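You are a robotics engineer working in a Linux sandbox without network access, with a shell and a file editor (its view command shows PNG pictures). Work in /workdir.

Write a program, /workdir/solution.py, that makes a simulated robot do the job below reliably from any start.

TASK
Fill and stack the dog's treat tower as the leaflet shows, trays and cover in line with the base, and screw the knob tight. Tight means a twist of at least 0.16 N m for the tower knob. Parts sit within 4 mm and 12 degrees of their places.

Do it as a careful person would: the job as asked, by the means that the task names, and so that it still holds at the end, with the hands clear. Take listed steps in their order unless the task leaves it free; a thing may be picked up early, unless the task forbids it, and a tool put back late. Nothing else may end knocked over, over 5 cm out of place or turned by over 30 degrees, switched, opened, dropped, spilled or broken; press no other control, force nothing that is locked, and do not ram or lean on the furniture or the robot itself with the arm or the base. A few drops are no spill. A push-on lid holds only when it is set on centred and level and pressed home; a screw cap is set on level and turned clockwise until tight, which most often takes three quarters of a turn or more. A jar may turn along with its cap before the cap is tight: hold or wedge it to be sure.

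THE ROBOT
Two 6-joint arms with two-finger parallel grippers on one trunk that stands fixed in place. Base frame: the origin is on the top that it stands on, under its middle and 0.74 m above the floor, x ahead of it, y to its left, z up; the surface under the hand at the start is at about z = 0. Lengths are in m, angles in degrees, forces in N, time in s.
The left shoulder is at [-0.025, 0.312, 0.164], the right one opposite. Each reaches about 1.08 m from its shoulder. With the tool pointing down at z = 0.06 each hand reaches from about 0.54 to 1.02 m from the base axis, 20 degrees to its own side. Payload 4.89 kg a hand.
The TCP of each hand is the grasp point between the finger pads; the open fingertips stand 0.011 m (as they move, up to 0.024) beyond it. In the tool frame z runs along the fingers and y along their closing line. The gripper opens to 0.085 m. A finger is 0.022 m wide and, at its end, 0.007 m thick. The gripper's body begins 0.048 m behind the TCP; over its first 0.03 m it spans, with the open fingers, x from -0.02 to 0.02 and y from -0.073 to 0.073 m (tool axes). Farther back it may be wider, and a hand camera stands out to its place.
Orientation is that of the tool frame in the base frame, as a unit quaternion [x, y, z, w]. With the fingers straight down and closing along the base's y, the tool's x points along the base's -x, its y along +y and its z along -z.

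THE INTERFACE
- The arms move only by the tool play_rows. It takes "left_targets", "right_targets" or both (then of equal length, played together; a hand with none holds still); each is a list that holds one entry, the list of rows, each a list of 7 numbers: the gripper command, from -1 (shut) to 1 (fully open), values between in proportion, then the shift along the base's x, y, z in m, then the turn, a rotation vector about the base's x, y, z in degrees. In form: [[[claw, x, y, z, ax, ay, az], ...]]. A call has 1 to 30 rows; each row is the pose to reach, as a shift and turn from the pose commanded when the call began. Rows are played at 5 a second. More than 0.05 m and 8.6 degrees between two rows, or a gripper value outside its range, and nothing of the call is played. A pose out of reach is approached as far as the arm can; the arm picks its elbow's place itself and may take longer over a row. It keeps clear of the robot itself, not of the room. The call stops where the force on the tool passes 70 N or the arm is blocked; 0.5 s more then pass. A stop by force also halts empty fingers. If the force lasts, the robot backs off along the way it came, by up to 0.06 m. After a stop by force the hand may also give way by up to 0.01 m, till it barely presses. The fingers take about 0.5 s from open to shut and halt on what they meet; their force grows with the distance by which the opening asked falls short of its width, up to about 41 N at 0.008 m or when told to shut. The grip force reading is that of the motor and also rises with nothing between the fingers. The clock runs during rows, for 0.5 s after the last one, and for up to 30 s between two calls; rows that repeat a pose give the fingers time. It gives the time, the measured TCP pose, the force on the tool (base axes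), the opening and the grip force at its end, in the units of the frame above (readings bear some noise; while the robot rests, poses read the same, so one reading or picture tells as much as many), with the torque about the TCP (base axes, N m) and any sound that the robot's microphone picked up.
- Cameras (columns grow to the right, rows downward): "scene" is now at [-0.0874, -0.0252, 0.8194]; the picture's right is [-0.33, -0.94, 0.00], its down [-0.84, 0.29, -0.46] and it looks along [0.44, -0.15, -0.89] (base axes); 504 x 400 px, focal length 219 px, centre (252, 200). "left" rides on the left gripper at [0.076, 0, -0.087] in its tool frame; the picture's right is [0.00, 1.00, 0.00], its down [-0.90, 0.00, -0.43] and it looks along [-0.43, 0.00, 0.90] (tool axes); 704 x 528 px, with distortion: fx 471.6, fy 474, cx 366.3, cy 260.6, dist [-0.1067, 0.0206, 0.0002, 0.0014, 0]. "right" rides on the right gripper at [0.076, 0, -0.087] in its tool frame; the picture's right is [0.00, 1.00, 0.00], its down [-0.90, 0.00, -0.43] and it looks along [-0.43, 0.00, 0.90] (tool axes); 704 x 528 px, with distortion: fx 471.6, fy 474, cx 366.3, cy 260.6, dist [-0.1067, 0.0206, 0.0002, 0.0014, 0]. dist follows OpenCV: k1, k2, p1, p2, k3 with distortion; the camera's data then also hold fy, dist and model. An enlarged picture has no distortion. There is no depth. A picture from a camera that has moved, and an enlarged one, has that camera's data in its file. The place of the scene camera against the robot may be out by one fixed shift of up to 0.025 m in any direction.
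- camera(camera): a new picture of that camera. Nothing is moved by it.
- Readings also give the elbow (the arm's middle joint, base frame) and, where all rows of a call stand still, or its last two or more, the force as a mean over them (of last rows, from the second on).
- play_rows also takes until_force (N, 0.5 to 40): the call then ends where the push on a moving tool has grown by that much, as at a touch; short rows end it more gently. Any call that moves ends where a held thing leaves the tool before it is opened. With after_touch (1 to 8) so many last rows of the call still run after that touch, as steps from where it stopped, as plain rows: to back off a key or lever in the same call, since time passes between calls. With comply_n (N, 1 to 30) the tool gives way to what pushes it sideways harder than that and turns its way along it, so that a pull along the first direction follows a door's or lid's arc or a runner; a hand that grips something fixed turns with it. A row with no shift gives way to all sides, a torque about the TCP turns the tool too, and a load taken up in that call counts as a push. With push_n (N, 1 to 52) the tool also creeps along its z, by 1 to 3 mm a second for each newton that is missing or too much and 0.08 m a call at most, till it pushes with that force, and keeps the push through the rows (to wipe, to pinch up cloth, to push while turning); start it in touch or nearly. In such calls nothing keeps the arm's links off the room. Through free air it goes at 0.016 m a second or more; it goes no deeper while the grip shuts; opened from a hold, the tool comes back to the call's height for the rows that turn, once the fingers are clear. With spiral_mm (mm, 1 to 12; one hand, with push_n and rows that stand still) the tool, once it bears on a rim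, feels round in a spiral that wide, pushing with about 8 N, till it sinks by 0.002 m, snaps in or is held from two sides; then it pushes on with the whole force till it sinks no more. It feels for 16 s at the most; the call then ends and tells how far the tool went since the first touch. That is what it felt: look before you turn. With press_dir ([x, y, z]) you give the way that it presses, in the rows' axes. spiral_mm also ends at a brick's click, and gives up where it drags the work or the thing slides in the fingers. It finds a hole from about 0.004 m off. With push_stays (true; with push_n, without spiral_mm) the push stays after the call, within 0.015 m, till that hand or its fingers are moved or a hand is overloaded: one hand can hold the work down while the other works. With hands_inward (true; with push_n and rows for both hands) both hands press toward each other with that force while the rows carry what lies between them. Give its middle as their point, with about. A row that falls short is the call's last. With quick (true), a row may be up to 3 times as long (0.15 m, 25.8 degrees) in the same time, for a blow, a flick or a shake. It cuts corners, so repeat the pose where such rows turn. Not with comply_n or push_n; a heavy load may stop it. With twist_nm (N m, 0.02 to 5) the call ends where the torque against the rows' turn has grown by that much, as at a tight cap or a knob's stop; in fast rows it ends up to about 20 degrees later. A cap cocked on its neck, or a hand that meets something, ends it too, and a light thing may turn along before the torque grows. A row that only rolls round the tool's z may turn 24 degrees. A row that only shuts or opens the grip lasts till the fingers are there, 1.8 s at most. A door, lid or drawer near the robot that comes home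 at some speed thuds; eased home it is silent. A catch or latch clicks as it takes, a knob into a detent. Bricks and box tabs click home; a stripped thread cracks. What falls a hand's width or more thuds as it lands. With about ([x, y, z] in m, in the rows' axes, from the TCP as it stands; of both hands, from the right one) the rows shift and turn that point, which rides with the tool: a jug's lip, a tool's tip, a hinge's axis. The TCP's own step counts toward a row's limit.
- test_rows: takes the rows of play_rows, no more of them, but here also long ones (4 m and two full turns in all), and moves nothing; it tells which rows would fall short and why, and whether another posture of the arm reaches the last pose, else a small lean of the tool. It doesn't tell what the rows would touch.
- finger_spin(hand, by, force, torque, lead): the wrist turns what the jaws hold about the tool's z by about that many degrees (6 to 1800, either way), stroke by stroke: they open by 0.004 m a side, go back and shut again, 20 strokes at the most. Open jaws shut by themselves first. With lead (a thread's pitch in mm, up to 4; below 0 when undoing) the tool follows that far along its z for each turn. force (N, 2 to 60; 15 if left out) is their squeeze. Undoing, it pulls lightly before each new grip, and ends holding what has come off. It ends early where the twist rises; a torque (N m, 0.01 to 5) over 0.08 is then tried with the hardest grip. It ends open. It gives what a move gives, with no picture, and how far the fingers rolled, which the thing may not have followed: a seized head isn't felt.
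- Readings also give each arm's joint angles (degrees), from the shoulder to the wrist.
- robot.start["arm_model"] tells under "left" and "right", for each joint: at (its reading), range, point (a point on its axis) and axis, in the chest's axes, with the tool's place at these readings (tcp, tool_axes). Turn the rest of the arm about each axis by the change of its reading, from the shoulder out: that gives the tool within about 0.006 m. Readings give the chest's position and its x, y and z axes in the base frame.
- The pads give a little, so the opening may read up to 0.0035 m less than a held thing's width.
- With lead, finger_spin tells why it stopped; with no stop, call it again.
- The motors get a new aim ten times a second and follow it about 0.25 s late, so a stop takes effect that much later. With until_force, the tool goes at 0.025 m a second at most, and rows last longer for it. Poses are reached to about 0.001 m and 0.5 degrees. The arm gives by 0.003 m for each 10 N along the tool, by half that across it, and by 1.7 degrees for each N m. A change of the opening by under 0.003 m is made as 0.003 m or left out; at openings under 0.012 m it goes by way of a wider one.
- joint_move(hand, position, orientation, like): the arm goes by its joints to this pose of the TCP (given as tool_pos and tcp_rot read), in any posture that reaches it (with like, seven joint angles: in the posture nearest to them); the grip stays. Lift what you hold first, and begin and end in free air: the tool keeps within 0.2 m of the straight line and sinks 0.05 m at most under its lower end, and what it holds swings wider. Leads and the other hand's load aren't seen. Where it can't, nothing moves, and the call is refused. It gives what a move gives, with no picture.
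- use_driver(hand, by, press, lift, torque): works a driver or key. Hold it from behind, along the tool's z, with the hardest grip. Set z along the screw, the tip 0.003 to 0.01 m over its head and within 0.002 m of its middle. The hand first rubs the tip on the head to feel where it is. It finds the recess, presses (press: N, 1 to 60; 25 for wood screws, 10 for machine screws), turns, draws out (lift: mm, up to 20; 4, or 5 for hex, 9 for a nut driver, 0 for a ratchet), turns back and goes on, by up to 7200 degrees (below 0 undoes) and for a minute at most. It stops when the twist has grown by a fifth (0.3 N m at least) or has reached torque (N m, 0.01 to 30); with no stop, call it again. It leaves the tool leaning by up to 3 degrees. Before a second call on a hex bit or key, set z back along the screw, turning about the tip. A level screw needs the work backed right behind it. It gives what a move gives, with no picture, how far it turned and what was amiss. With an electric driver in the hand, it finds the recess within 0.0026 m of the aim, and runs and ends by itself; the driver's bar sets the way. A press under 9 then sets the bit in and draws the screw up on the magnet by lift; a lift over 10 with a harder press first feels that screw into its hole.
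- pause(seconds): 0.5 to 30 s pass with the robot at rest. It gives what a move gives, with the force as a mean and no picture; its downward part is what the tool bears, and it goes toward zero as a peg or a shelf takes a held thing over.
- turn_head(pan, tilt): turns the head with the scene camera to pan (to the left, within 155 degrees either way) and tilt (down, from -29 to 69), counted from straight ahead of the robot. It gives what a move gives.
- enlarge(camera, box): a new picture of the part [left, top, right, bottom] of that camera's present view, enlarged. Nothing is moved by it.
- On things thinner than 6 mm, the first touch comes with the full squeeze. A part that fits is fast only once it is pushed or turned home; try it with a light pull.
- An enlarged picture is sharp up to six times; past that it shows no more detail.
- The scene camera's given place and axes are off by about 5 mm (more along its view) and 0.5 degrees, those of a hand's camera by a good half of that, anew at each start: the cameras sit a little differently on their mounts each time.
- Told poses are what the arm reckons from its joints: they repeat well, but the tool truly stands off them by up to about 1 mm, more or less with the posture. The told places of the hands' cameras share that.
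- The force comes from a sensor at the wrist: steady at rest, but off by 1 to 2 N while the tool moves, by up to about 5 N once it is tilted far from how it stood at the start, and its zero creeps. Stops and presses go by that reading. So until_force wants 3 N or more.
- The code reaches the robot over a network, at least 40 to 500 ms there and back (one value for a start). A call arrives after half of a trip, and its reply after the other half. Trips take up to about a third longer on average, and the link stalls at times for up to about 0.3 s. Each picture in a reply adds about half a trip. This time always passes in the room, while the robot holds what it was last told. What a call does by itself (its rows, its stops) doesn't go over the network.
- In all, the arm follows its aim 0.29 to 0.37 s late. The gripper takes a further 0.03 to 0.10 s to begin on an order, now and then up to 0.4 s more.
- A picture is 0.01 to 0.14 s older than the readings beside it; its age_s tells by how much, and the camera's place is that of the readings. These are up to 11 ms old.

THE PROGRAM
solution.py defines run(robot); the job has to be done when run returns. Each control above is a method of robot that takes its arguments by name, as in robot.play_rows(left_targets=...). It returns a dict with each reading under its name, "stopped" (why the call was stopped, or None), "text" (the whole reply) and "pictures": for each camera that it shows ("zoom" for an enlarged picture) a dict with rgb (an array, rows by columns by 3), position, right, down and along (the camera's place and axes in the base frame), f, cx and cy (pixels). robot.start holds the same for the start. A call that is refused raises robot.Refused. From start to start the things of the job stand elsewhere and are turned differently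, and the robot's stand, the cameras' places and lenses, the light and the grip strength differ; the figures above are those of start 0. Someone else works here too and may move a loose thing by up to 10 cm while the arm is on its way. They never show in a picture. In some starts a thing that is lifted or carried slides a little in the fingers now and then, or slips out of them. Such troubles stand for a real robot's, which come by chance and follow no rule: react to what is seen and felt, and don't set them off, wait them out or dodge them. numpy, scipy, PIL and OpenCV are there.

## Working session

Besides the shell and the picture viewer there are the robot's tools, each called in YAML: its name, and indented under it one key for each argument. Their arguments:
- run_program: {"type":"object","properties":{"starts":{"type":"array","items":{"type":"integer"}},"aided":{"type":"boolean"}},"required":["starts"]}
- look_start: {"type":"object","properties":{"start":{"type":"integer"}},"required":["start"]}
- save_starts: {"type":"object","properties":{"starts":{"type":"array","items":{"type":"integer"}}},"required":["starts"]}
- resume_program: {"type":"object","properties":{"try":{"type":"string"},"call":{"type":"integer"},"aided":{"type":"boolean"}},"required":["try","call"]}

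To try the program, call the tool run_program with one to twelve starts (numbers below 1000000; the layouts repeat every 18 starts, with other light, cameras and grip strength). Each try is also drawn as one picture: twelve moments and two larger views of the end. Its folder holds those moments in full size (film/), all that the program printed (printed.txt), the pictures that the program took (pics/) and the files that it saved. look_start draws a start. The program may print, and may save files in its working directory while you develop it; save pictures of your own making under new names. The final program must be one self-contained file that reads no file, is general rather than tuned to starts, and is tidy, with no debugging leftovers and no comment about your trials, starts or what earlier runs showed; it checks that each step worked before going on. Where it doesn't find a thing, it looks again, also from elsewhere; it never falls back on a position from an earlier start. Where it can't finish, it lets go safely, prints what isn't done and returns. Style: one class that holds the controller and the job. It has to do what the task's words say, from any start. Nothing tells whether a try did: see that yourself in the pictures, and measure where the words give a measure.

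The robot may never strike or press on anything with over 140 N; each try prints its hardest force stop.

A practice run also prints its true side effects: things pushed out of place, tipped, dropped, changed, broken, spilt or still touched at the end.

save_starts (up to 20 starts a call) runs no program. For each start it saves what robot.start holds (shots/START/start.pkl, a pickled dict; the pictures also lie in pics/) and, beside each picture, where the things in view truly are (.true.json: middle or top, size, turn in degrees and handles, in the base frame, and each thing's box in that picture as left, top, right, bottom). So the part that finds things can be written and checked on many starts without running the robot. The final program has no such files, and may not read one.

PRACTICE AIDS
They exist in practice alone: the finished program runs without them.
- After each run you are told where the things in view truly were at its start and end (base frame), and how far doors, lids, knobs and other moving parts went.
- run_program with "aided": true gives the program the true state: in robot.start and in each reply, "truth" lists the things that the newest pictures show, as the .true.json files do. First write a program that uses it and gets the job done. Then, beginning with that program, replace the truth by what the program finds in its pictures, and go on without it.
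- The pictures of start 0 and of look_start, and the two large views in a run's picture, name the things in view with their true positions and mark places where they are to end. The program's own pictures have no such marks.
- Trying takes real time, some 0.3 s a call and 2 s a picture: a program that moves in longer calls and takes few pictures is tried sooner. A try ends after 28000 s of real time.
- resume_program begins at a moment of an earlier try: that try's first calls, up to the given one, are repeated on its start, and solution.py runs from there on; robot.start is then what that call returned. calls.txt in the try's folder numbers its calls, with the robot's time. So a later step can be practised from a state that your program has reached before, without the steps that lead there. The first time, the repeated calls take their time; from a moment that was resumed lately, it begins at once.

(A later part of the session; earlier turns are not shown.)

```bash
cd /workdir && ls && wc -l src/*.py tower.py harness.py
```

```text
__pycache__
build.sh
by.py
cal1.py
cal2.py
cal3.py
col1.py
col2.py
colours.pkl
devlib.py
ed.py
exp1.py
exp2.py
geo.py
h1.py
h2.py
h3.py
harness.py
k1.py
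k2.py
lg.sh
list_truth.py
m1.py
mont.py
p1.py
p2.py
pics
pm.py
ps.py
r1.py
resume.txt
runs
rv.py
s1.py
s2.py
s3.py
sh1.py
shots
sl.py
solution.py
src
src_021
start0
t1.py
t2.py
t3.py
t4.py
tl.py
tower.py
truth.py
vt.py
   137 src/0_head.py
   187 src/1_arm.py
    94 src/2_move.py
   219 src/3_see.py
   195 src/4_find.py
   289 src/5_handle.py
   131 src/6_job.py
  1252 tower.py
    50 harness.py
  2554 total
```

```bash
cd /workdir && cat src/0_head.py src/1_arm.py
```

```text
"""Fills and stacks the dog's treat tower as its leaflet shows, and screws the knob tight.

Poses are 4 x 4 matrices in the robot's base frame. A part's frame lies in the middle of its
underside, with x along its length.
"""
from itertools import product
from types import SimpleNamespace

import cv2
import numpy as np
from scipy.optimize import least_squares
from scipy.sparse.csgraph import dijkstra
from scipy.spatial.transform import Rotation

# The leaflet's steps: each tray with the colour of its two treats, then cover, washer and knob.
LAYERS = (("blue", "beige"), ("yellow", "red"), ("purple", "green"), ("teal", "brown"))

# Length, width and height of the parts.
SIZE = {
    "base": (0.240, 0.120, 0.024),
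    "tray": (0.204, 0.058, 0.023),
    "cover": (0.204, 0.058, 0.012),
    "treat": (0.046, 0.024, 0.016),
    "washer": (0.038, 0.038, 0.010),
    "knob": (0.042, 0.042, 0.028),
    "leaflet": (0.420, 0.185, 0.265),
}
SYMMETRY = {"base": 180, "tray": 180, "cover": 180, "treat": 180, "washer": 1, "knob": 45}
COLOURS = {
    ("base", "grey"): (85, 84, 81), ("cover", "orange"): (207, 111, 42),
    ("tray", "blue"): (60, 100, 162), ("tray", "yellow"): (212, 184, 52),
    ("tray", "purple"): (107, 69, 135), ("tray", "teal"): (50, 155, 138),
    ("treat", "beige"): (182, 143, 78), ("treat", "red"): (134, 50, 31),
    ("treat", "green"): (98, 112, 41), ("treat", "brown"): (78, 46, 24),
    ("washer", "white"): (215, 209, 199), ("knob", "red"): (175, 46, 33),
}
# Where a part is gripped: its width there, the fingertips' height over its underside, and the places along it.
# A treat is taken by a pair of lobes, since its waist would wedge on the pads.
GRIP = {
    "tray": (0.045, 0.006, (0, -0.054, 0.054)),
    "cover": (0.045, 0.002, (0, -0.054, 0.054)),
    "treat": (0.024, 0.007, (-0.014, 0.014)),
    "washer": (0.038, 0.002, (0,)),
    "knob": (0.042, 0.007, (0,)),
}
POST_TOP, POST_SHOULDER = 0.153, 0.138
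POCKET_X, POCKET_DEPTH = 0.058, 0.019
DROP_SHIFT = 0.0016  # A treat that is let go tips, and lands this much nearer to the end that was held.
THREAD_PITCH_MM, KNOB_TWIST = 2.0, 26
TIGHT, KNOB_STOP = 0.25, 0.38  # Torques in N m: the least that counts as tight, and where twisting ends.

# The robot: the side on which each arm's links are set off, the links' lengths and the hand.
SIDE = {"left": -1, "right": 1}
SHOULDER_Z, UPPER_ARM, FOREARM = 0.164, 0.425, 0.392
WRIST_ASIDE, WRIST_LINK, HAND_LENGTH = 0.134, 0.100, 0.242
FULL_OPENING = 0.085
FINGERTIP = ((0.0, 0.0125, 0.029, 0.042, 0.055, 0.068, 0.085), (0.0237, 0.0242, 0.0236, 0.0223, 0.0199, 0.0167, 0.011))
DOWN = np.diag([-1.0, 1.0, -1.0, 1.0])

# How far a part may be off a guess, along and about its own axes (m and radians).
LYING = (0.01, 0.01, 0.0001, 0.0005, 0.0005, 0.2)
ROUGH = (0.01, 0.01, 0.015, 0.005, 0.005, 0.2)
IN_HAND = (0.0018, 0.001, 0.004, 0.005, 0.1, 0.04)
ON_POST = (0.0005, 0.0005, 0.01, 0.005, 0.005, 0.2)
SWELL = 0.0004  # By how much an outline may look wider or narrower than it is.
GOOD_FIT, FAIR_FIT = 0.58, 0.42  # The share of an outline that has to match: anywhere, and where a part is expected.
TRIES = 6


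class TreatTower:
    """The robot's controller and the job."""

    class Trouble(Exception):
        """A step did not work."""

    def __init__(self, robot):
        self.robot = robot
        self.state = robot.start
        self.random = np.random.default_rng(0)
        self.foot = {hand: np.array([*robot.start["arm_model"][hand]["point"][0][:2], 0.0]) for hand in SIDE}
        self.opening = dict.fromkeys(SIDE, FULL_OPENING)
        self.rest = {hand: self.tool(hand) for hand in SIDE}
        self.mount = {hand: np.eye(4) for hand in SIDE}
        self.scene_shift = np.zeros(3)
        self.hand = "right"
        self.held = None
        self.loose = []
        self.absent = []
        self.todo = self.steps()
        self.base = None
        self.leaflet = None
        self.height = SIZE["base"][2]
        self.table = np.array([[-np.inf, -np.inf], [np.inf, np.inf]])
        self.outlines = {kind: self.outline(kind) for kind in SYMMETRY}

    # ---------------------------------------------------------------- poses

    @staticmethod
    def pose(x=0.0, y=0.0, z=0.0, yaw=0.0, pitch=0.0):
        """A shift, followed by turns in degrees about z and then about the turned y."""
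        pose = np.eye(4)
        pose[:3, :3] = Rotation.from_euler("ZY", [yaw, pitch], degrees=True).as_matrix()
        pose[:3, 3] = x, y, z
        return pose

    @staticmethod
    def nudge(step):
        """The pose of a shift and a rotation vector, given as six numbers."""
        pose = np.eye(4)
        pose[:3, :3] = cv2.Rodrigues(np.array(step[3:6], float))[0]
        pose[:3, 3] = step[:3]
        return pose

    @staticmethod
    def apply(pose, points):
        return np.asarray(points) @ np.swapaxes(pose[..., :3, :3], -1, -2) + pose[..., None, :3, 3]

    @staticmethod
    def yaw(pose):
        return float(np.degrees(np.arctan2(pose[1, 0], pose[0, 0])))

    @staticmethod
    def wrap(angle, period=360.0):
        return (angle + period / 2) % period - period / 2

    @staticmethod
    def apart(a, b):
        """The level distance between two poses."""
        return float(np.linalg.norm(a[:2, 3] - b[:2, 3]))

    def raised(self, pose, by):
        return self.pose(z=by) @ pose

    def level(self, pose, z=0.0):
        """The pose that lies level at a height, straight under or over the given one."""
        return self.pose(*pose[:2, 3], z, self.yaw(pose))

    # ---------------------------------------------------------------- the arms and the room

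    def joints(self, hand, tools):
        """The arm's posture, elbow up, for each of the tool poses."""
        side, up = SIDE[hand], np.array([0.0, 0.0, 1.0])
        shoulder = self.foot[hand] + SHOULDER_Z * up
        wrist = tools[:, :3, 3] - HAND_LENGTH * tools[:, :3, 2] - shoulder
        radius = np.hypot(wrist[:, 0], wrist[:, 1])
        heading = np.arctan2(wrist[:, 1], wrist[:, 0]) - side * np.arcsin(np.minimum(WRIST_ASIDE / radius, 1))
        ahead = np.stack([np.cos(heading), np.sin(heading), 0 * heading], 1)
        aside = side * np.cross(up, ahead)
        link = side * np.cross(tools[:, :3, 2], aside)
        link /= np.linalg.norm(link, axis=1, keepdims=True)
        forearm_end = wrist - WRIST_LINK * link - WRIST_ASIDE * aside
        along, height = np.sum(forearm_end * ahead, 1), forearm_end[:, 2]
        bend = np.arccos(np.clip((along**2 + height**2 - UPPER_ARM**2 - FOREARM**2) / (2 * UPPER_ARM * FOREARM), -1, 1))
        lift = np.arctan2(along, height) - np.arctan2(FOREARM * np.sin(bend), UPPER_ARM + FOREARM * np.cos(bend))
        elbow = UPPER_ARM * (np.sin(lift)[:, None] * ahead + np.cos(lift)[:, None] * up)
        roll = np.degrees(np.arctan2(np.sum(link * tools[:, :3, 1], 1), -np.sum(link * tools[:, :3, 0], 1)))
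        valid = (radius > WRIST_ASIDE + 0.02) & (np.abs(roll) < 164) & (np.abs(np.degrees(bend) - 88) < 72)
        return SimpleNamespace(shoulder=shoulder + 0 * elbow, elbow=shoulder + elbow, wrist=shoulder + forearm_end,
                               aside=aside, link=link, heading=np.degrees(heading), roll=roll, valid=valid)

    def arm_spheres(self, hand, arm):
        """Spheres (x, y, z, radius) round the arm's links: those near the trunk, and the outer ones."""
        def chain(start, end, count, radius):
            centres = np.linspace(start, end, count, axis=1)
            return np.concatenate([centres, np.full((*centres.shape[:2], 1), radius)], 2)

        foot, aside = self.foot[hand] + 0 * arm.shoulder, arm.aside
        inner = (chain(foot, foot + [0, 0, 0.02], 2, 0.076),
                 chain(foot + [0, 0, 0.06], arm.shoulder + [0, 0, 0.02], 5, 0.064),
                 chain(arm.shoulder + 0.05 * aside, arm.shoulder + 0.16 * aside, 4, 0.068),
                 chain(arm.shoulder + 0.138 * aside, arm.elbow + 0.138 * aside, 10, 0.056))
        outer = (chain(arm.elbow + 0.16 * aside, arm.elbow + 0.01 * aside, 4, 0.068),
                 chain(arm.elbow + 0.007 * aside, arm.wrist + 0.007 * aside, 9, 0.048),
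                 chain(arm.wrist - 0.02 * aside, arm.wrist + 0.07 * aside, 3, 0.047),
                 chain(arm.wrist + WRIST_ASIDE * aside - 0.025 * arm.link,
                       arm.wrist + WRIST_ASIDE * aside + WRIST_LINK * arm.link, 4, 0.047))
        return np.concatenate(inner, 1), np.concatenate(outer, 1)

    def hand_spheres(self, opening, load=None):
        """Spheres round the wrist, the hand's camera and plug, the fingers and the load, in the tool frame."""
        tip, half = np.interp(opening, *FINGERTIP), opening / 2
        spheres = [(0, 0, z, 0.042) for z in (-0.27, -0.21, -0.18, -0.15, -0.12)]
        spheres += [(0, 0, -0.075, 0.028), (0.082, 0, -0.095, 0.021), (0.052, 0, -0.112, 0.014),
                    (-0.043, 0, -0.088, 0.019), (-0.043, 0, -0.103, 0.019)]
        for side in (-1, 1):
            spheres += [(0, side * 0.049, -0.07, 0.022), (0, side * (half + 0.014), tip - 0.054, 0.019),
                        (0, side * (half + 0.005), tip - 0.028, 0.013)]
            spheres += [(x, side * (half + 0.004), tip - 0.007, 0.007) for x in (-0.006, 0.006)]
        if load is not None:
            length, width, height = SIZE[load.kind]
            radius = height / 2
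            xs = np.linspace(radius - length / 2, length / 2 - radius, int(length / 0.025) + 1)
            centres = [(x, side * (width / 2 - radius), radius) for x in xs for side in (-1, 1)]
            spheres += [(*centre, radius) for centre in self.apply(load.pose, centres)]
        return np.array(spheres, float)

    def box(self, frame, length, width, bottom, top):
        """A box that stands on a frame's origin, as its middle's pose and its half size."""
        return frame @ self.pose(z=(bottom + top) / 2), np.array([length, width, top - bottom]) / 2

    def part_box(self, kind, pose):
        return self.box(pose, *SIZE[kind][:2], 0, SIZE[kind][2])

    def tower_boxes(self):
        if self.base is None:
            return []
        return [self.part_box("base", self.base), self.box(self.base, *SIZE["tray"][:2], 0, self.height),
                self.box(self.base, 0.020, 0.020, 0, POST_SHOULDER), self.box(self.base, 0.012, 0.012, 0, POST_TOP)]

    def fixed_boxes(self):
        """The head with its mast, and the leaflet with its prop."""
        boxes = [self.box(self.pose(), 0.092, 0.092, 0, 0.06), self.box(self.pose(x=-0.012), 0.17, 0.058, 0.06, 0.11),
                 self.box(self.pose(x=0.015, pitch=-13), 0.058, 0.058, 0, 0.8), self.box(self.pose(x=-0.15), 0.2, 0.18, 0.69, 0.96)]
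        if self.leaflet is not None:
            width, depth, height = SIZE["leaflet"]
            card = self.leaflet @ self.pose(yaw=90, pitch=np.degrees(np.arctan2(depth, height))) @ self.pose(x=0.08)
            boxes += [self.box(card, 0.18, width + 0.03, 0, np.hypot(depth, height) + 0.02)]
        return boxes

    def clearance(self, hand, tools, opening, load=None, boxes=(), floor=-np.inf):
        """The least room that the arm, its hand and the load have over these tool poses; negative if out of reach.

        Besides the robot, the walls and the leaflet, it counts the given boxes and a level floor."""
        arm = self.joints(hand, tools)
        if not arm.valid.all():
            return -1.0

        def gap(a, b):
            squares = (np.sum(a[..., :3] ** 2, -1)[..., None] + np.sum(b[..., :3] ** 2, -1)[..., None, :]
                       - 2 * a[..., :3] @ np.swapaxes(b[..., :3], -1, -2))
            return (np.sqrt(np.abs(squares)) - a[..., 3, None] - b[..., None, :, 3]).min()

        def whole(name, posture, poses, spheres):
            radii = np.broadcast_to(spheres[:, 3:], (len(poses), len(spheres), 1))
            return (*self.arm_spheres(name, posture), np.concatenate([self.apply(poses, spheres[:, :3]), radii], 2))

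        inner, outer, tool = whole(hand, arm, tools, self.hand_spheres(opening, load))
        other = self.other(hand)
        rest = self.rest[other][None]
        neighbour = np.concatenate(whole(other, self.joints(other, rest), rest, self.hand_spheres(FULL_OPENING)), 1)
        moving = np.concatenate([inner[:, 7:], outer, tool], 1).reshape(-1, 4)
        gaps = [gap(moving, neighbour[0]) - 0.024, gap(np.concatenate([outer[:, -4:], tool], 1), inner) - 0.014,
                gap(tool[:, 3:], outer[:, 4:13]), (moving[:, 2] - moving[:, 3]).min() - floor,
                self.table[1, 0] - (moving[:, 0] + moving[:, 3]).max(),
                (moving[:, 1] - moving[:, 3]).min() - self.table[0, 1] + 0.17]
        for middle, half in (*self.fixed_boxes(), *boxes):
            outside = np.maximum(np.abs((moving[:, :3] - middle[:3, 3]) @ middle[:3, :3]) - half, 0)
            gaps.append((np.linalg.norm(outside, axis=1) - moving[:, 3]).min())
        self.gaps = np.array(gaps)
        return float(min(gaps))

    def to_polar(self, hand, tool):
        """A tool pose as bearing and distance from the arm's foot, height, yaw against the bearing, and lean."""
        x, y, z = tool[:3, 3] - self.foot[hand]
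        bearing = np.degrees(np.arctan2(y, x)) + 90 * -SIDE[hand]
        bearing = self.wrap(bearing) + 90 * SIDE[hand]
        axis = np.cross(DOWN[:3, 2], tool[:3, 2])
        lean = axis / np.sinc(np.arccos(np.clip(-tool[2, 2], -1, 1)) / np.pi)
        yaw = self.yaw(self.nudge([0, 0, 0, *-lean]) @ tool @ DOWN)
        arm = self.joints(hand, tool[None])
        expected = self.wrap(arm.heading[0] - bearing) - arm.roll[0]
        turn = expected + self.wrap(yaw - bearing - expected)
        return np.array([bearing, np.hypot(x, y), z, turn, *np.degrees(self.pose(yaw=-yaw)[:2, :3] @ lean)])

    def from_polar(self, hand, polar):
        bearing, radius, z, turn = polar[:, :4].T
        lean = Rotation.from_rotvec(np.c_[polar[:, 4:], 0 * z], degrees=True)
        tools = np.tile(np.eye(4), (len(polar), 1, 1))
        tools[:, :3, :3] = (Rotation.from_rotvec(np.outer(bearing + turn, [0, 0, 1]), degrees=True) * lean).as_matrix()
        tools[:, :3, 3] = self.foot[hand] + np.c_[radius * np.cos(np.radians(bearing)), radius * np.sin(np.radians(bearing)), z]
        return tools @ DOWN

    @staticmethod
    def polar_length(a, b):
        """The length of a move in metres, where turning counts as the way that takes as long."""
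        bearing, radius, z, turn, *lean = np.moveaxis(b - a, -1, 0)
        arc = np.radians(bearing) * np.maximum(a[..., 1], b[..., 1])
        return np.linalg.norm([arc, radius, z, 0.005 * (bearing + turn), *np.multiply(0.005, lean)], axis=0)

    def route(self, hand, start, goal, opening, load=None):
        """The corners, in polar form, of a clear way between two tool poses; None if there is none."""
        def room(tools):
            return self.clearance(hand, tools, opening, load, self.tower_boxes(), floor=0.022)

        def clear(i, j):
            if (i, j) not in checked:
                tools = self.from_polar(hand, np.linspace(stops[i], stops[j], int(costs[i, j] / 0.015) + 1))
                wanted = min(0.014, rooms[i] - 0.001, rooms[j] - 0.001)
                checked[i, j] = room(tools[::4]) >= wanted and room(tools) >= wanted
            return checked[i, j]

        first, last = self.to_polar(hand, start), self.to_polar(hand, goal)
        stops, rooms, checked = [first, last], [room(start[None]), room(goal[None])], {}
        if min(rooms) < -0.5:
            return None
        low, top = sorted((first[2], last[2]))
        for spread in (0, 1, 1, 2):
            vias = first + self.random.uniform(size=(50, 6)) * (last - first)
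            vias += self.random.normal(size=(50, 6)) * spread * [12, 0.07, 0, 25, 0, 0]
            vias[:, 2] = self.random.uniform(low, top + 0.1 * spread, 50)
            if not spread:
                vias = np.array([np.r_[end[:2], z, end[3:]] for end in (first, last) for z in (end[2] + 0.05, top, top + 0.1)])
            for via, tool in zip(vias, self.from_polar(hand, vias)):
                if room(tool[None]) > 0.015:
                    stops, rooms = stops + [via], rooms + [0.015]
            costs = self.polar_length(np.array(stops)[:, None], np.array(stops)) + 0.04
            while (before := dijkstra(costs, indices=1, return_predecessors=True)[1])[0] >= 0:
                way = [0]
                while way[-1] != 1:
                    way.append(before[way[-1]])
                blocked = next((leg for leg in zip(way, way[1:]) if not clear(*leg)), None)
                if blocked is None:
                    return [stops[index] for index in way]
                costs[blocked] = costs[blocked[::-1]] = 0
        return None

    def park_pose(self, hand):
        """High over the arm's foot, where the arm is out of the other's way and hides little of the table."""
        return self.from_polar(hand, np.array([[SIDE[hand] * 124.0, 0.22, 0.70, SIDE[hand] * -40.0, 0, 0]]))[0]

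    @staticmethod
    def other(hand):
        return "left" if hand == "right" else "right"
```

```bash
cd /workdir && cat src/2_move.py src/3_see.py
```

```text
    # ---------------------------------------------------------------- moving

    def tool(self, hand):
        pose = np.eye(4)
        pose[:3, :3] = Rotation.from_quat(self.state[f"{hand}_tcp_rot"]).as_matrix()
        pose[:3, 3] = self.state[f"{hand}_tool_pos"]
        return pose

    def width(self, hand):
        return self.state[f"{hand}_width"]

    def span(self, hand):
        """The widest that a hand's fingers will be on its next move."""
        return max(self.opening[hand], self.width(hand))

    def play(self, hand, tools, **options):
        """Plays the tool poses as rows. Returns why the robot stopped, or None."""
        claw = 2 * self.opening[hand] / FULL_OPENING - 1
        origin = self.tool(hand)
        for first in range(0, len(tools), 30):
            chunk = np.array(tools[first:first + 30])
            turns = Rotation.from_matrix(chunk[:, :3, :3] @ origin[:3, :3].T).as_rotvec(degrees=True)
            jumps = np.flatnonzero(np.linalg.norm(turns, axis=1) > 170)
            if len(jumps):
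                cut = first + jumps[0]
                return self.play(hand, tools[first:cut], **options) or self.play(hand, tools[cut:], **options)
            rows = np.c_[np.full(len(chunk), claw), chunk[:, :3, 3] - origin[:3, 3], turns]
            self.state = self.robot.play_rows(**{f"{hand}_targets": [rows.tolist()]}, **options)
            if self.state["stopped"]:
                return self.state["stopped"]
            origin = chunk[-1]
        return None

    @staticmethod
    def eased(length, step):
        """Shares of a way, one for each row, that begin and end gently and keep the rows under a step."""
        count = int(np.ceil(length / step)) + 2
        speeds = np.minimum(np.minimum(np.arange(count) + 0.5, np.arange(count)[::-1] + 0.5) / 2, 1)
        return np.cumsum(speeds) / speeds.sum()

    def line(self, start, goal, shares):
        turn = Rotation.from_matrix(goal[:3, :3] @ start[:3, :3].T).as_rotvec()
        tools = np.tile(start, (len(shares), 1, 1))
        tools[:, :3, :3] = Rotation.from_rotvec(np.outer(shares, turn)).as_matrix() @ start[:3, :3]
        tools[:, :3, 3] += np.outer(shares, goal[:3, 3] - start[:3, 3])
        return tools

    def slide(self, hand, goal, step=0.02, **options):
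        """A straight move. Returns why the robot stopped, or None."""
        start = self.tool(hand)
        turn = np.degrees(Rotation.from_matrix(goal[:3, :3] @ start[:3, :3].T).magnitude())
        length = max(np.linalg.norm(goal[:3, 3] - start[:3, 3]), turn * step / 6)
        return self.play(hand, self.line(start, goal, self.eased(length, step)), **options)

    def travel(self, hand, goal):
        """Brings the tool to a pose by a clear way."""
        way = self.route(hand, self.tool(hand), goal, self.span(hand), self.held)
        if way is None:
            raise self.Trouble(f"the {hand} hand has no clear way")
        step = 0.035 if self.held is None else 0.025
        polar = [a + np.outer(self.eased(self.polar_length(a, b), step), b - a) for a, b in zip(way, way[1:])]
        stopped = self.play(hand, self.from_polar(hand, np.concatenate(polar)))
        if stopped or np.linalg.norm(self.tool(hand)[:3, 3] - goal[:3, 3]) > 0.005:
            raise self.Trouble(f"the {hand} hand didn't get there ({stopped or 'out of reach'})")

    def grip(self, hand, opening):
        """Moves the fingers alone and returns the width that they reach."""
        self.opening[hand] = opening
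        self.play(hand, [self.tool(hand)] * 3)
        return self.width(hand)

    def park(self, hand):
        if np.linalg.norm(self.tool(hand)[:3, 3] - self.park_pose(hand)[:3, 3]) > 0.01:
            self.travel(hand, self.park_pose(hand))
        self.rest[hand] = self.park_pose(hand)

    def park_both(self):
        for hand in (self.hand, self.other(self.hand)):
            self.park(hand)

    def use(self, hand):
        """Gets the other arm out of a hand's way."""
        self.park(self.other(hand))
        self.hand = hand

    def lower(self, hand, goal, force, gently=0.005):
        """Goes straight to a pose, the last stretch slowly, and ends at a touch. Returns the way that is left."""
        start = self.tool(hand)
        length = np.linalg.norm(goal[:3, 3] - start[:3, 3])
        left = np.r_[np.arange(0, gently, 0.001), np.arange(gently, length, 0.0035)]
        stopped = self.play(hand, self.line(start, goal, 1 - left[left < length][::-1] / length), until_force=force)
        self.note("lower", (stopped or "")[:18], (self.tool(hand)[:3, 3] - goal[:3, 3]) * 1e3, self.state[f"{hand}_contact_force"])
        return self.tool(hand)[2, 3] - goal[2, 3]

    # ---------------------------------------------------------------- seeing

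    @staticmethod
    def outline(kind):
        """Points on a part's edges, with their outward normals and the radius to which the edge is rounded.

        An edge with facing 1 shows only from in front of its wall, and one with -1 only from behind it."""
        def oval(x, y, a, b, step):
            angles = np.linspace(0, 2 * np.pi, max(10, int(np.pi * (a + b) / step)), endpoint=False)
            normals = np.c_[np.cos(angles) / a, np.sin(angles) / b]
            return np.c_[x + a * np.cos(angles), y + b * np.sin(angles), normals / np.linalg.norm(normals, axis=1)[:, None]]

        def oblong(x, a, b, step, corner):
            us, vs = (np.linspace(corner - half, half - corner, int(2 * half / step)) for half in (a, b))
            return np.array([(x + u, side * b, 0, side) for u in us for side in (-1, 1)]
                            + [(x + side * a, v, side, 0) for v in vs for side in (-1, 1)])

        def bone(x, y, radius, waist, step):
            centres = np.array([(i * x, j * y) for i in (-1, 1) for j in (-1, 1)])
            lobes = np.concatenate([oval(*centre, radius, radius, step) for centre in centres])
            rim = np.concatenate([oblong(0, x, waist, step, 0), lobes[np.any(np.abs(lobes[:, :2]) > (x, waist), 1)]])
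            return rim[np.linalg.norm(rim[:, None, :2] - centres, axis=2).min(1) > radius - 1e-6]

        top = SIZE[kind][2]
        if kind == "base":
            plate = oblong(0, 0.1145, 0.0546, 0.006, 0.003)
            marks = [(0, 0.045, 0.0054, 0.005)] + [(i * x, y, 0.0023, 0.003) for i in (-1, 1)
                                                   for x, y in ((0.003, 0.0344), (0.008, 0.0393))]
            paws = np.concatenate([oval(x, j * y, a, b, 0.0015) for x, y, a, b in marks for j in (-1, 1)])
            loops = [(plate, top - 0.006, 0.005, -1), (plate, 0.006, 0.005, 1), (paws, top + 0.0007, 0, 0)]
        else:
            holes = [oval(0, 0, 0.0106, 0.0106, 0.003)]
            if kind == "treat":
                rim, holes, top = bone(0.016, 0.005, 0.0068, 0.0073, 0.0015), [], 0.0153
            elif kind == "washer":
                rim = oval(0, 0, 0.0188, 0.0188, 0.002)
            elif kind == "knob":
                angles = np.radians(np.arange(0, 360, 5))
                wave = (0.0196 + 0.0012 * np.cos(8 * angles)) * np.exp(1j * angles)
                normals = np.exp(1j * np.angle(np.roll(wave, -1) - np.roll(wave, 1))) * -1j
                rim, holes, top = np.c_[wave.real, wave.imag, normals.real, normals.imag], [], 0.0248
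            else:
                rim = bone(0.085, 0.012, 0.017, 0.0225, 0.003)
                if kind == "tray":
                    holes += [oblong(i * POCKET_X, 0.027, 0.0165, 0.003, 0.003) for i in (-1, 1)]
            foot = oval(0, 0, 0.017, 0.017, 0.003) if kind == "knob" else rim[::2]
            chamfer = 0.0012 if kind == "washer" else 0
            loops = [(rim, top, 0, 0), (foot, 0, 0, 1)] + [(hole, top - chamfer, 0, 0) for hole in holes]
        table = np.concatenate([np.c_[loop[:, :2], [z] * len(loop), loop[:, 2:], [(0, rounding, facing)] * len(loop)]
                                for loop, z, rounding, facing in loops])
        return SimpleNamespace(points=table[:, :3], normals=table[:, 3:6], rounding=table[:, 6], facing=table[:, 7])

    def view(self, picture, camera):
        """A picture with its camera's corrected pose, its colour gradients, and the fingers that stand in it."""
        told = np.eye(4)
        told[:3, :3] = Rotation.from_matrix(np.c_[picture["right"], picture["down"], picture["along"]]).as_matrix()
        told[:3, 3] = picture["position"]
        tone = cv2.GaussianBlur(np.log(picture["rgb"].astype(np.float32) + 24), (0, 0), 0.8)
        gradient = [cv2.Sobel(tone, cv2.CV_32F, i, 1 - i, scale=0.125) for i in (1, 0)]
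        pose, fingers = self.pose(*self.scene_shift) @ told, []
        if camera in SIDE:
            pose = told @ self.mount[camera]
            half = self.width(camera) / 2
            tip = np.interp(2 * half, *FINGERTIP)
            for side in (-1, 1):
                fingers += [self.box(self.tool(camera) @ self.pose(y=side * (half + aside)), length, thickness, tip - back, tip - front)
                            for aside, length, thickness, back, front in ((0.004, 0.024, 0.011, 0.045, -0.001),
                                                                          (0.016, 0.034, 0.036, 0.09, 0.036))]
        return SimpleNamespace(
            rgb=picture["rgb"], tone=tone, gradient=gradient, noise=np.median(np.linalg.norm(gradient[0][::4, ::4], axis=2)),
            told=told, pose=pose, fingers=fingers,
            matrix=np.array([[picture["f"], 0, picture["cx"]], [0, picture.get("fy", picture["f"]), picture["cy"]]]),
            dist=picture.get("dist", np.zeros(5)))

    def look(self, camera):
        return self.view(self.robot.camera(camera=camera)["pictures"][camera], camera)

    @staticmethod
    def project(view, points, camera=None):
        camera = view.pose if camera is None else camera
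        local = (points - camera[:3, 3]) @ camera[:3, :3]
        x, y = np.moveaxis(np.clip(local[..., :2] / np.maximum(local[..., 2:], 1e-3), -1.5, 1.5), -1, 0)
        k1, k2, p1, p2, k3 = view.dist
        r = x * x + y * y
        gain = 1 + r * (k1 + r * (k2 + r * k3))
        bent = [x * gain + 2 * p1 * x * y + p2 * (r + 2 * x * x), y * gain + p1 * (r + 2 * y * y) + 2 * p2 * x * y]
        return np.stack(bent, -1) @ view.matrix[:, :2] + view.matrix[:, 2]

    @staticmethod
    def sample(image, pixels):
        return cv2.remap(image, pixels.astype(np.float32), None, cv2.INTER_LINEAR, borderMode=cv2.BORDER_REPLICATE)

    def in_sight(self, view, points, blockers=()):
        """Which points lie in the picture, with neither a finger nor one of the boxes in front of them."""
        pixels = self.project(view, points)
        seen = np.all((pixels > 3) & (pixels < np.array(view.rgb.shape[1::-1]) - 4), -1)
        for middle, half in (*view.fingers, *blockers):
            eye = (view.pose[:3, 3] - middle[:3, 3]) @ middle[:3, :3]
            rays = (points - view.pose[:3, 3]) @ middle[:3, :3] + 1e-12
            near, far = (-np.sign(rays) * half - eye) / rays, (np.sign(rays) * half - eye) / rays
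            seen &= (near.max(-1) < 0) | (near.max(-1) > np.minimum(far.min(-1), 0.995))
        return seen

    def match_edges(self, view, kind, pose, reach, blockers):
        """For each visible point of a part's outline, the picture's edge across it within reach pixels."""
        outline = self.outlines[kind]
        rays = outline.points - self.apply(np.linalg.inv(pose), view.pose[None, :3, 3])
        tangents = np.cross([0, 0, 1], outline.normals)
        across = np.cross(rays, tangents)
        points = outline.points + across * (outline.rounding / np.linalg.norm(across, axis=1))[:, None]
        shown = outline.facing * np.sum(rays * outline.normals, 1) <= 0
        seen = shown & self.in_sight(view, self.apply(pose, points), blockers)
        if seen.sum() < 12:
            return None
        pixels = self.project(view, self.apply(pose, points[seen]))
        along = self.project(view, self.apply(pose, points[seen] + 0.001 * tangents[seen])) - pixels
        normals = along[:, ::-1] * [1, -1] / np.linalg.norm(along, axis=1)[:, None]
        steps = np.arange(-reach - 0.5, reach + 0.51, 0.5)
        gx, gy = (self.sample(g, pixels[:, None] + steps[:, None] * normals[:, None]) for g in view.gradient)
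        nx, ny = normals.T[:, :, None, None]
        strength = np.linalg.norm(gx * nx + gy * ny, axis=2)
        sharp = (strength - 1.5 * np.linalg.norm(gx * ny - gy * nx, axis=2))[:, 1:-1] / view.noise
        before, middle, after = strength[:, :-2], strength[:, 1:-1], strength[:, 2:]
        peaks = (middle > before) & (middle >= after) & (sharp > 1.2)
        merit = peaks * np.clip(sharp, 0, 25) ** 0.5 * np.exp(-0.5 * (steps[1:-1] / (0.6 * reach)) ** 2)
        best = np.arange(len(pixels)), merit.argmax(1)
        curve = np.minimum(before[best] - 2 * middle[best] + after[best], -1e-9)
        offsets = steps[1:-1][best[1]] + 0.25 * np.clip((before[best] - after[best]) / curve, -1, 1)
        weights = peaks[best] * np.clip(sharp[best] / 6, 0, 1) * np.where(outline.facing[seen] > 0, 0.3, 1)
        return SimpleNamespace(points=points[seen], normals=normals, targets=pixels + offsets[:, None] * normals,
                               offsets=offsets, weights=weights, main=outline.facing[seen] <= 0, share=seen.sum() / shown.sum())

    def edge_errors(self, view, edges, pose, camera=None):
        return np.sum((self.project(view, self.apply(pose, edges.points), camera) - edges.targets) * edges.normals, 1)

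    def fit(self, view, kind, guess, reach=0.003, freedom=LYING, blockers=()):
        """Fits a part's outline to the picture, from a guess that is within about reach metres.

        freedom tells how far, in metres and radians, the part may be off the guess along and about its axes.
        The result has the pose, the share of the outline in sight and the share of that which matches; or it is None."""
        pixel = np.linalg.norm(guess[:3, 3] - view.pose[:3, 3]) / view.matrix[0, 0]
        freedom, shares = np.array(freedom), np.zeros(7)
        fine = max(1.5, 0.0008 / pixel)

        def misfit(edges, shares):
            return self.edge_errors(view, edges, guess @ self.nudge(shares[:6] * freedom)) + shares[6] * SWELL / pixel

        for span in np.geomspace(max(reach / pixel, fine), fine, 5):
            edges = self.match_edges(view, kind, guess @ self.nudge(shares[:6] * freedom), np.ceil(2 * span) / 2, blockers)
            if edges is None:
                return None
            for scale in (0.6 * span, 0.35 * span):
                errors, *nearby = (misfit(edges, shares + step) for step in np.r_[np.zeros((1, 7)), 0.01 * np.eye(7)])
                slopes = (np.array(nearby) - errors) / 0.01
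                weighted = slopes * edges.weights / (1 + (errors / scale) ** 2) / (4 * scale**2)
                shares -= np.linalg.solve(weighted @ slopes.T + np.eye(7), weighted @ errors + shares)
        pose = guess @ self.nudge(shares[:6] * freedom)
        hits = (np.abs(misfit(edges, shares)) < 0.7 * fine) * np.minimum(2 * edges.weights, 1)
        return SimpleNamespace(kind=kind, pose=pose, score=hits[edges.main].sum() / max(edges.main.sum(), 12),
                               share=edges.share, edges=edges)

    def search(self, view, kind, centre, radius, freedom=LYING, blockers=()):
        """The parts of a kind that lie level within a square about a point (x, y, z of their underside), best first."""
        length, _, height = SIZE[kind]
        cell = 0.0025 if length > 0.1 else 0.0012
        margin = int(length * 0.6 / cell) + 3
        count = int(radius / cell) + margin
        xs = np.arange(-count, count + 1) * cell
        plane = np.stack(np.broadcast_arrays(xs, xs[:, None], height), -1) + centre
        blur = 0.4 * cell * view.matrix[0, 0] / np.linalg.norm(view.pose[:3, 3] - centre)
        flat = self.sample(cv2.GaussianBlur(view.tone, (0, 0), blur), self.project(view, plane))
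        gx, gy = (cv2.Sobel(flat, cv2.CV_32F, i, 1 - i, scale=0.125) for i in (1, 0))
        field = np.sum((gx + 1j * gy) ** 2, 2)
        field *= self.in_sight(view, plane, blockers) / (np.abs(field) + 0.035**2)
        field = cv2.GaussianBlur(np.dstack([field.real, field.imag]).astype(np.float32), (0, 0), 0.6)

        outline = self.outlines[kind]
        points, normals = (array[outline.facing <= 0] @ [1, 1j, 0] for array in (outline.points, outline.normals))
        points += normals * outline.rounding[outline.facing <= 0]
        yaws = np.arange(0, SYMMETRY[kind], 3 if length > 0.1 else 7.5)
        scores = []
        for turn in np.exp(1j * np.radians(yaws)):
            stencil = np.zeros((2 * margin + 1,) * 2, complex)
            cells = np.round(points * turn / cell) + margin * (1 + 1j)
            np.add.at(stencil, (cells.imag.astype(int), cells.real.astype(int)), (normals * turn) ** 2 / len(points))
            scores.append(cv2.matchTemplate(field, np.dstack([stencil.real, stencil.imag]).astype(np.float32), cv2.TM_CCORR))
        best, found = np.max(scores, 0), []
        for _ in range(14 if kind == "treat" else 6):
            row, column = np.unravel_index(best.argmax(), best.shape)
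            if best[row, column] < 0.13:
                break
            cv2.circle(best, (int(column), int(row)), int(0.02 / cell), 0, -1)
            yaw = yaws[np.argmax([score[row, column] for score in scores])]
            guess = self.pose(*np.add(centre, [xs[column + margin], xs[row + margin], 0]), yaw)
            part = self.fit(view, kind, guess, 1.6 * cell, freedom, blockers)
            if part is not None and part.score > (0.35 if kind == "base" else GOOD_FIT) and part.share > 0.4:
                found.append(part)
        return found

    def colours(self, view, part, blockers):
        """How unlike a part is to each colour that parts of its size have. Hue counts most, as gloss leaves it alone."""
        def traits(rgb):
            red, green, blue = rgb
            tint = np.array([red - green, (red + green - 2 * blue) / np.sqrt(3)])
            strength = np.linalg.norm(tint) + 0.12 * max(rgb)
            return np.array([*tint / (strength + 0.1 * max(rgb)), 0.2 * np.log(strength + 4), 0.2 * np.log(max(rgb) + 8)])

        spots = {"base": ((0.02, 0.05), (0.06, 0.05), (0.1, 0.05)), "treat": ((0.015, 0.005), (0.005, 0.002)),
                 "washer": ((0.011, 0.011),), "knob": ((0.007, 0.007),)}.get(part.kind, ((0.093, 0.012), (0.02, 0.014)))
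        points = self.apply(part.pose, [(i * x, j * y, SIZE[part.kind][2]) for x, y in spots for i in (-1, 1) for j in (-1, 1)])
        seen = self.in_sight(view, points, blockers)
        names = [name for name in COLOURS if SIZE[name[0]][0] == SIZE[part.kind][0]]
        if not seen.any():
            return dict.fromkeys(names, 0.45)
        pixels = self.project(view, points[seen])[:, None] + list(product((-1, 0, 1), repeat=2))
        shown = traits(np.median(self.sample(view.rgb, pixels), (0, 1)))
        trust = 0.6 if part.kind in ("base", "washer") else 1  # Grey and white take on the light's colour.
        return {name: trust * np.linalg.norm(shown - traits(COLOURS[name])) for name in names}
```

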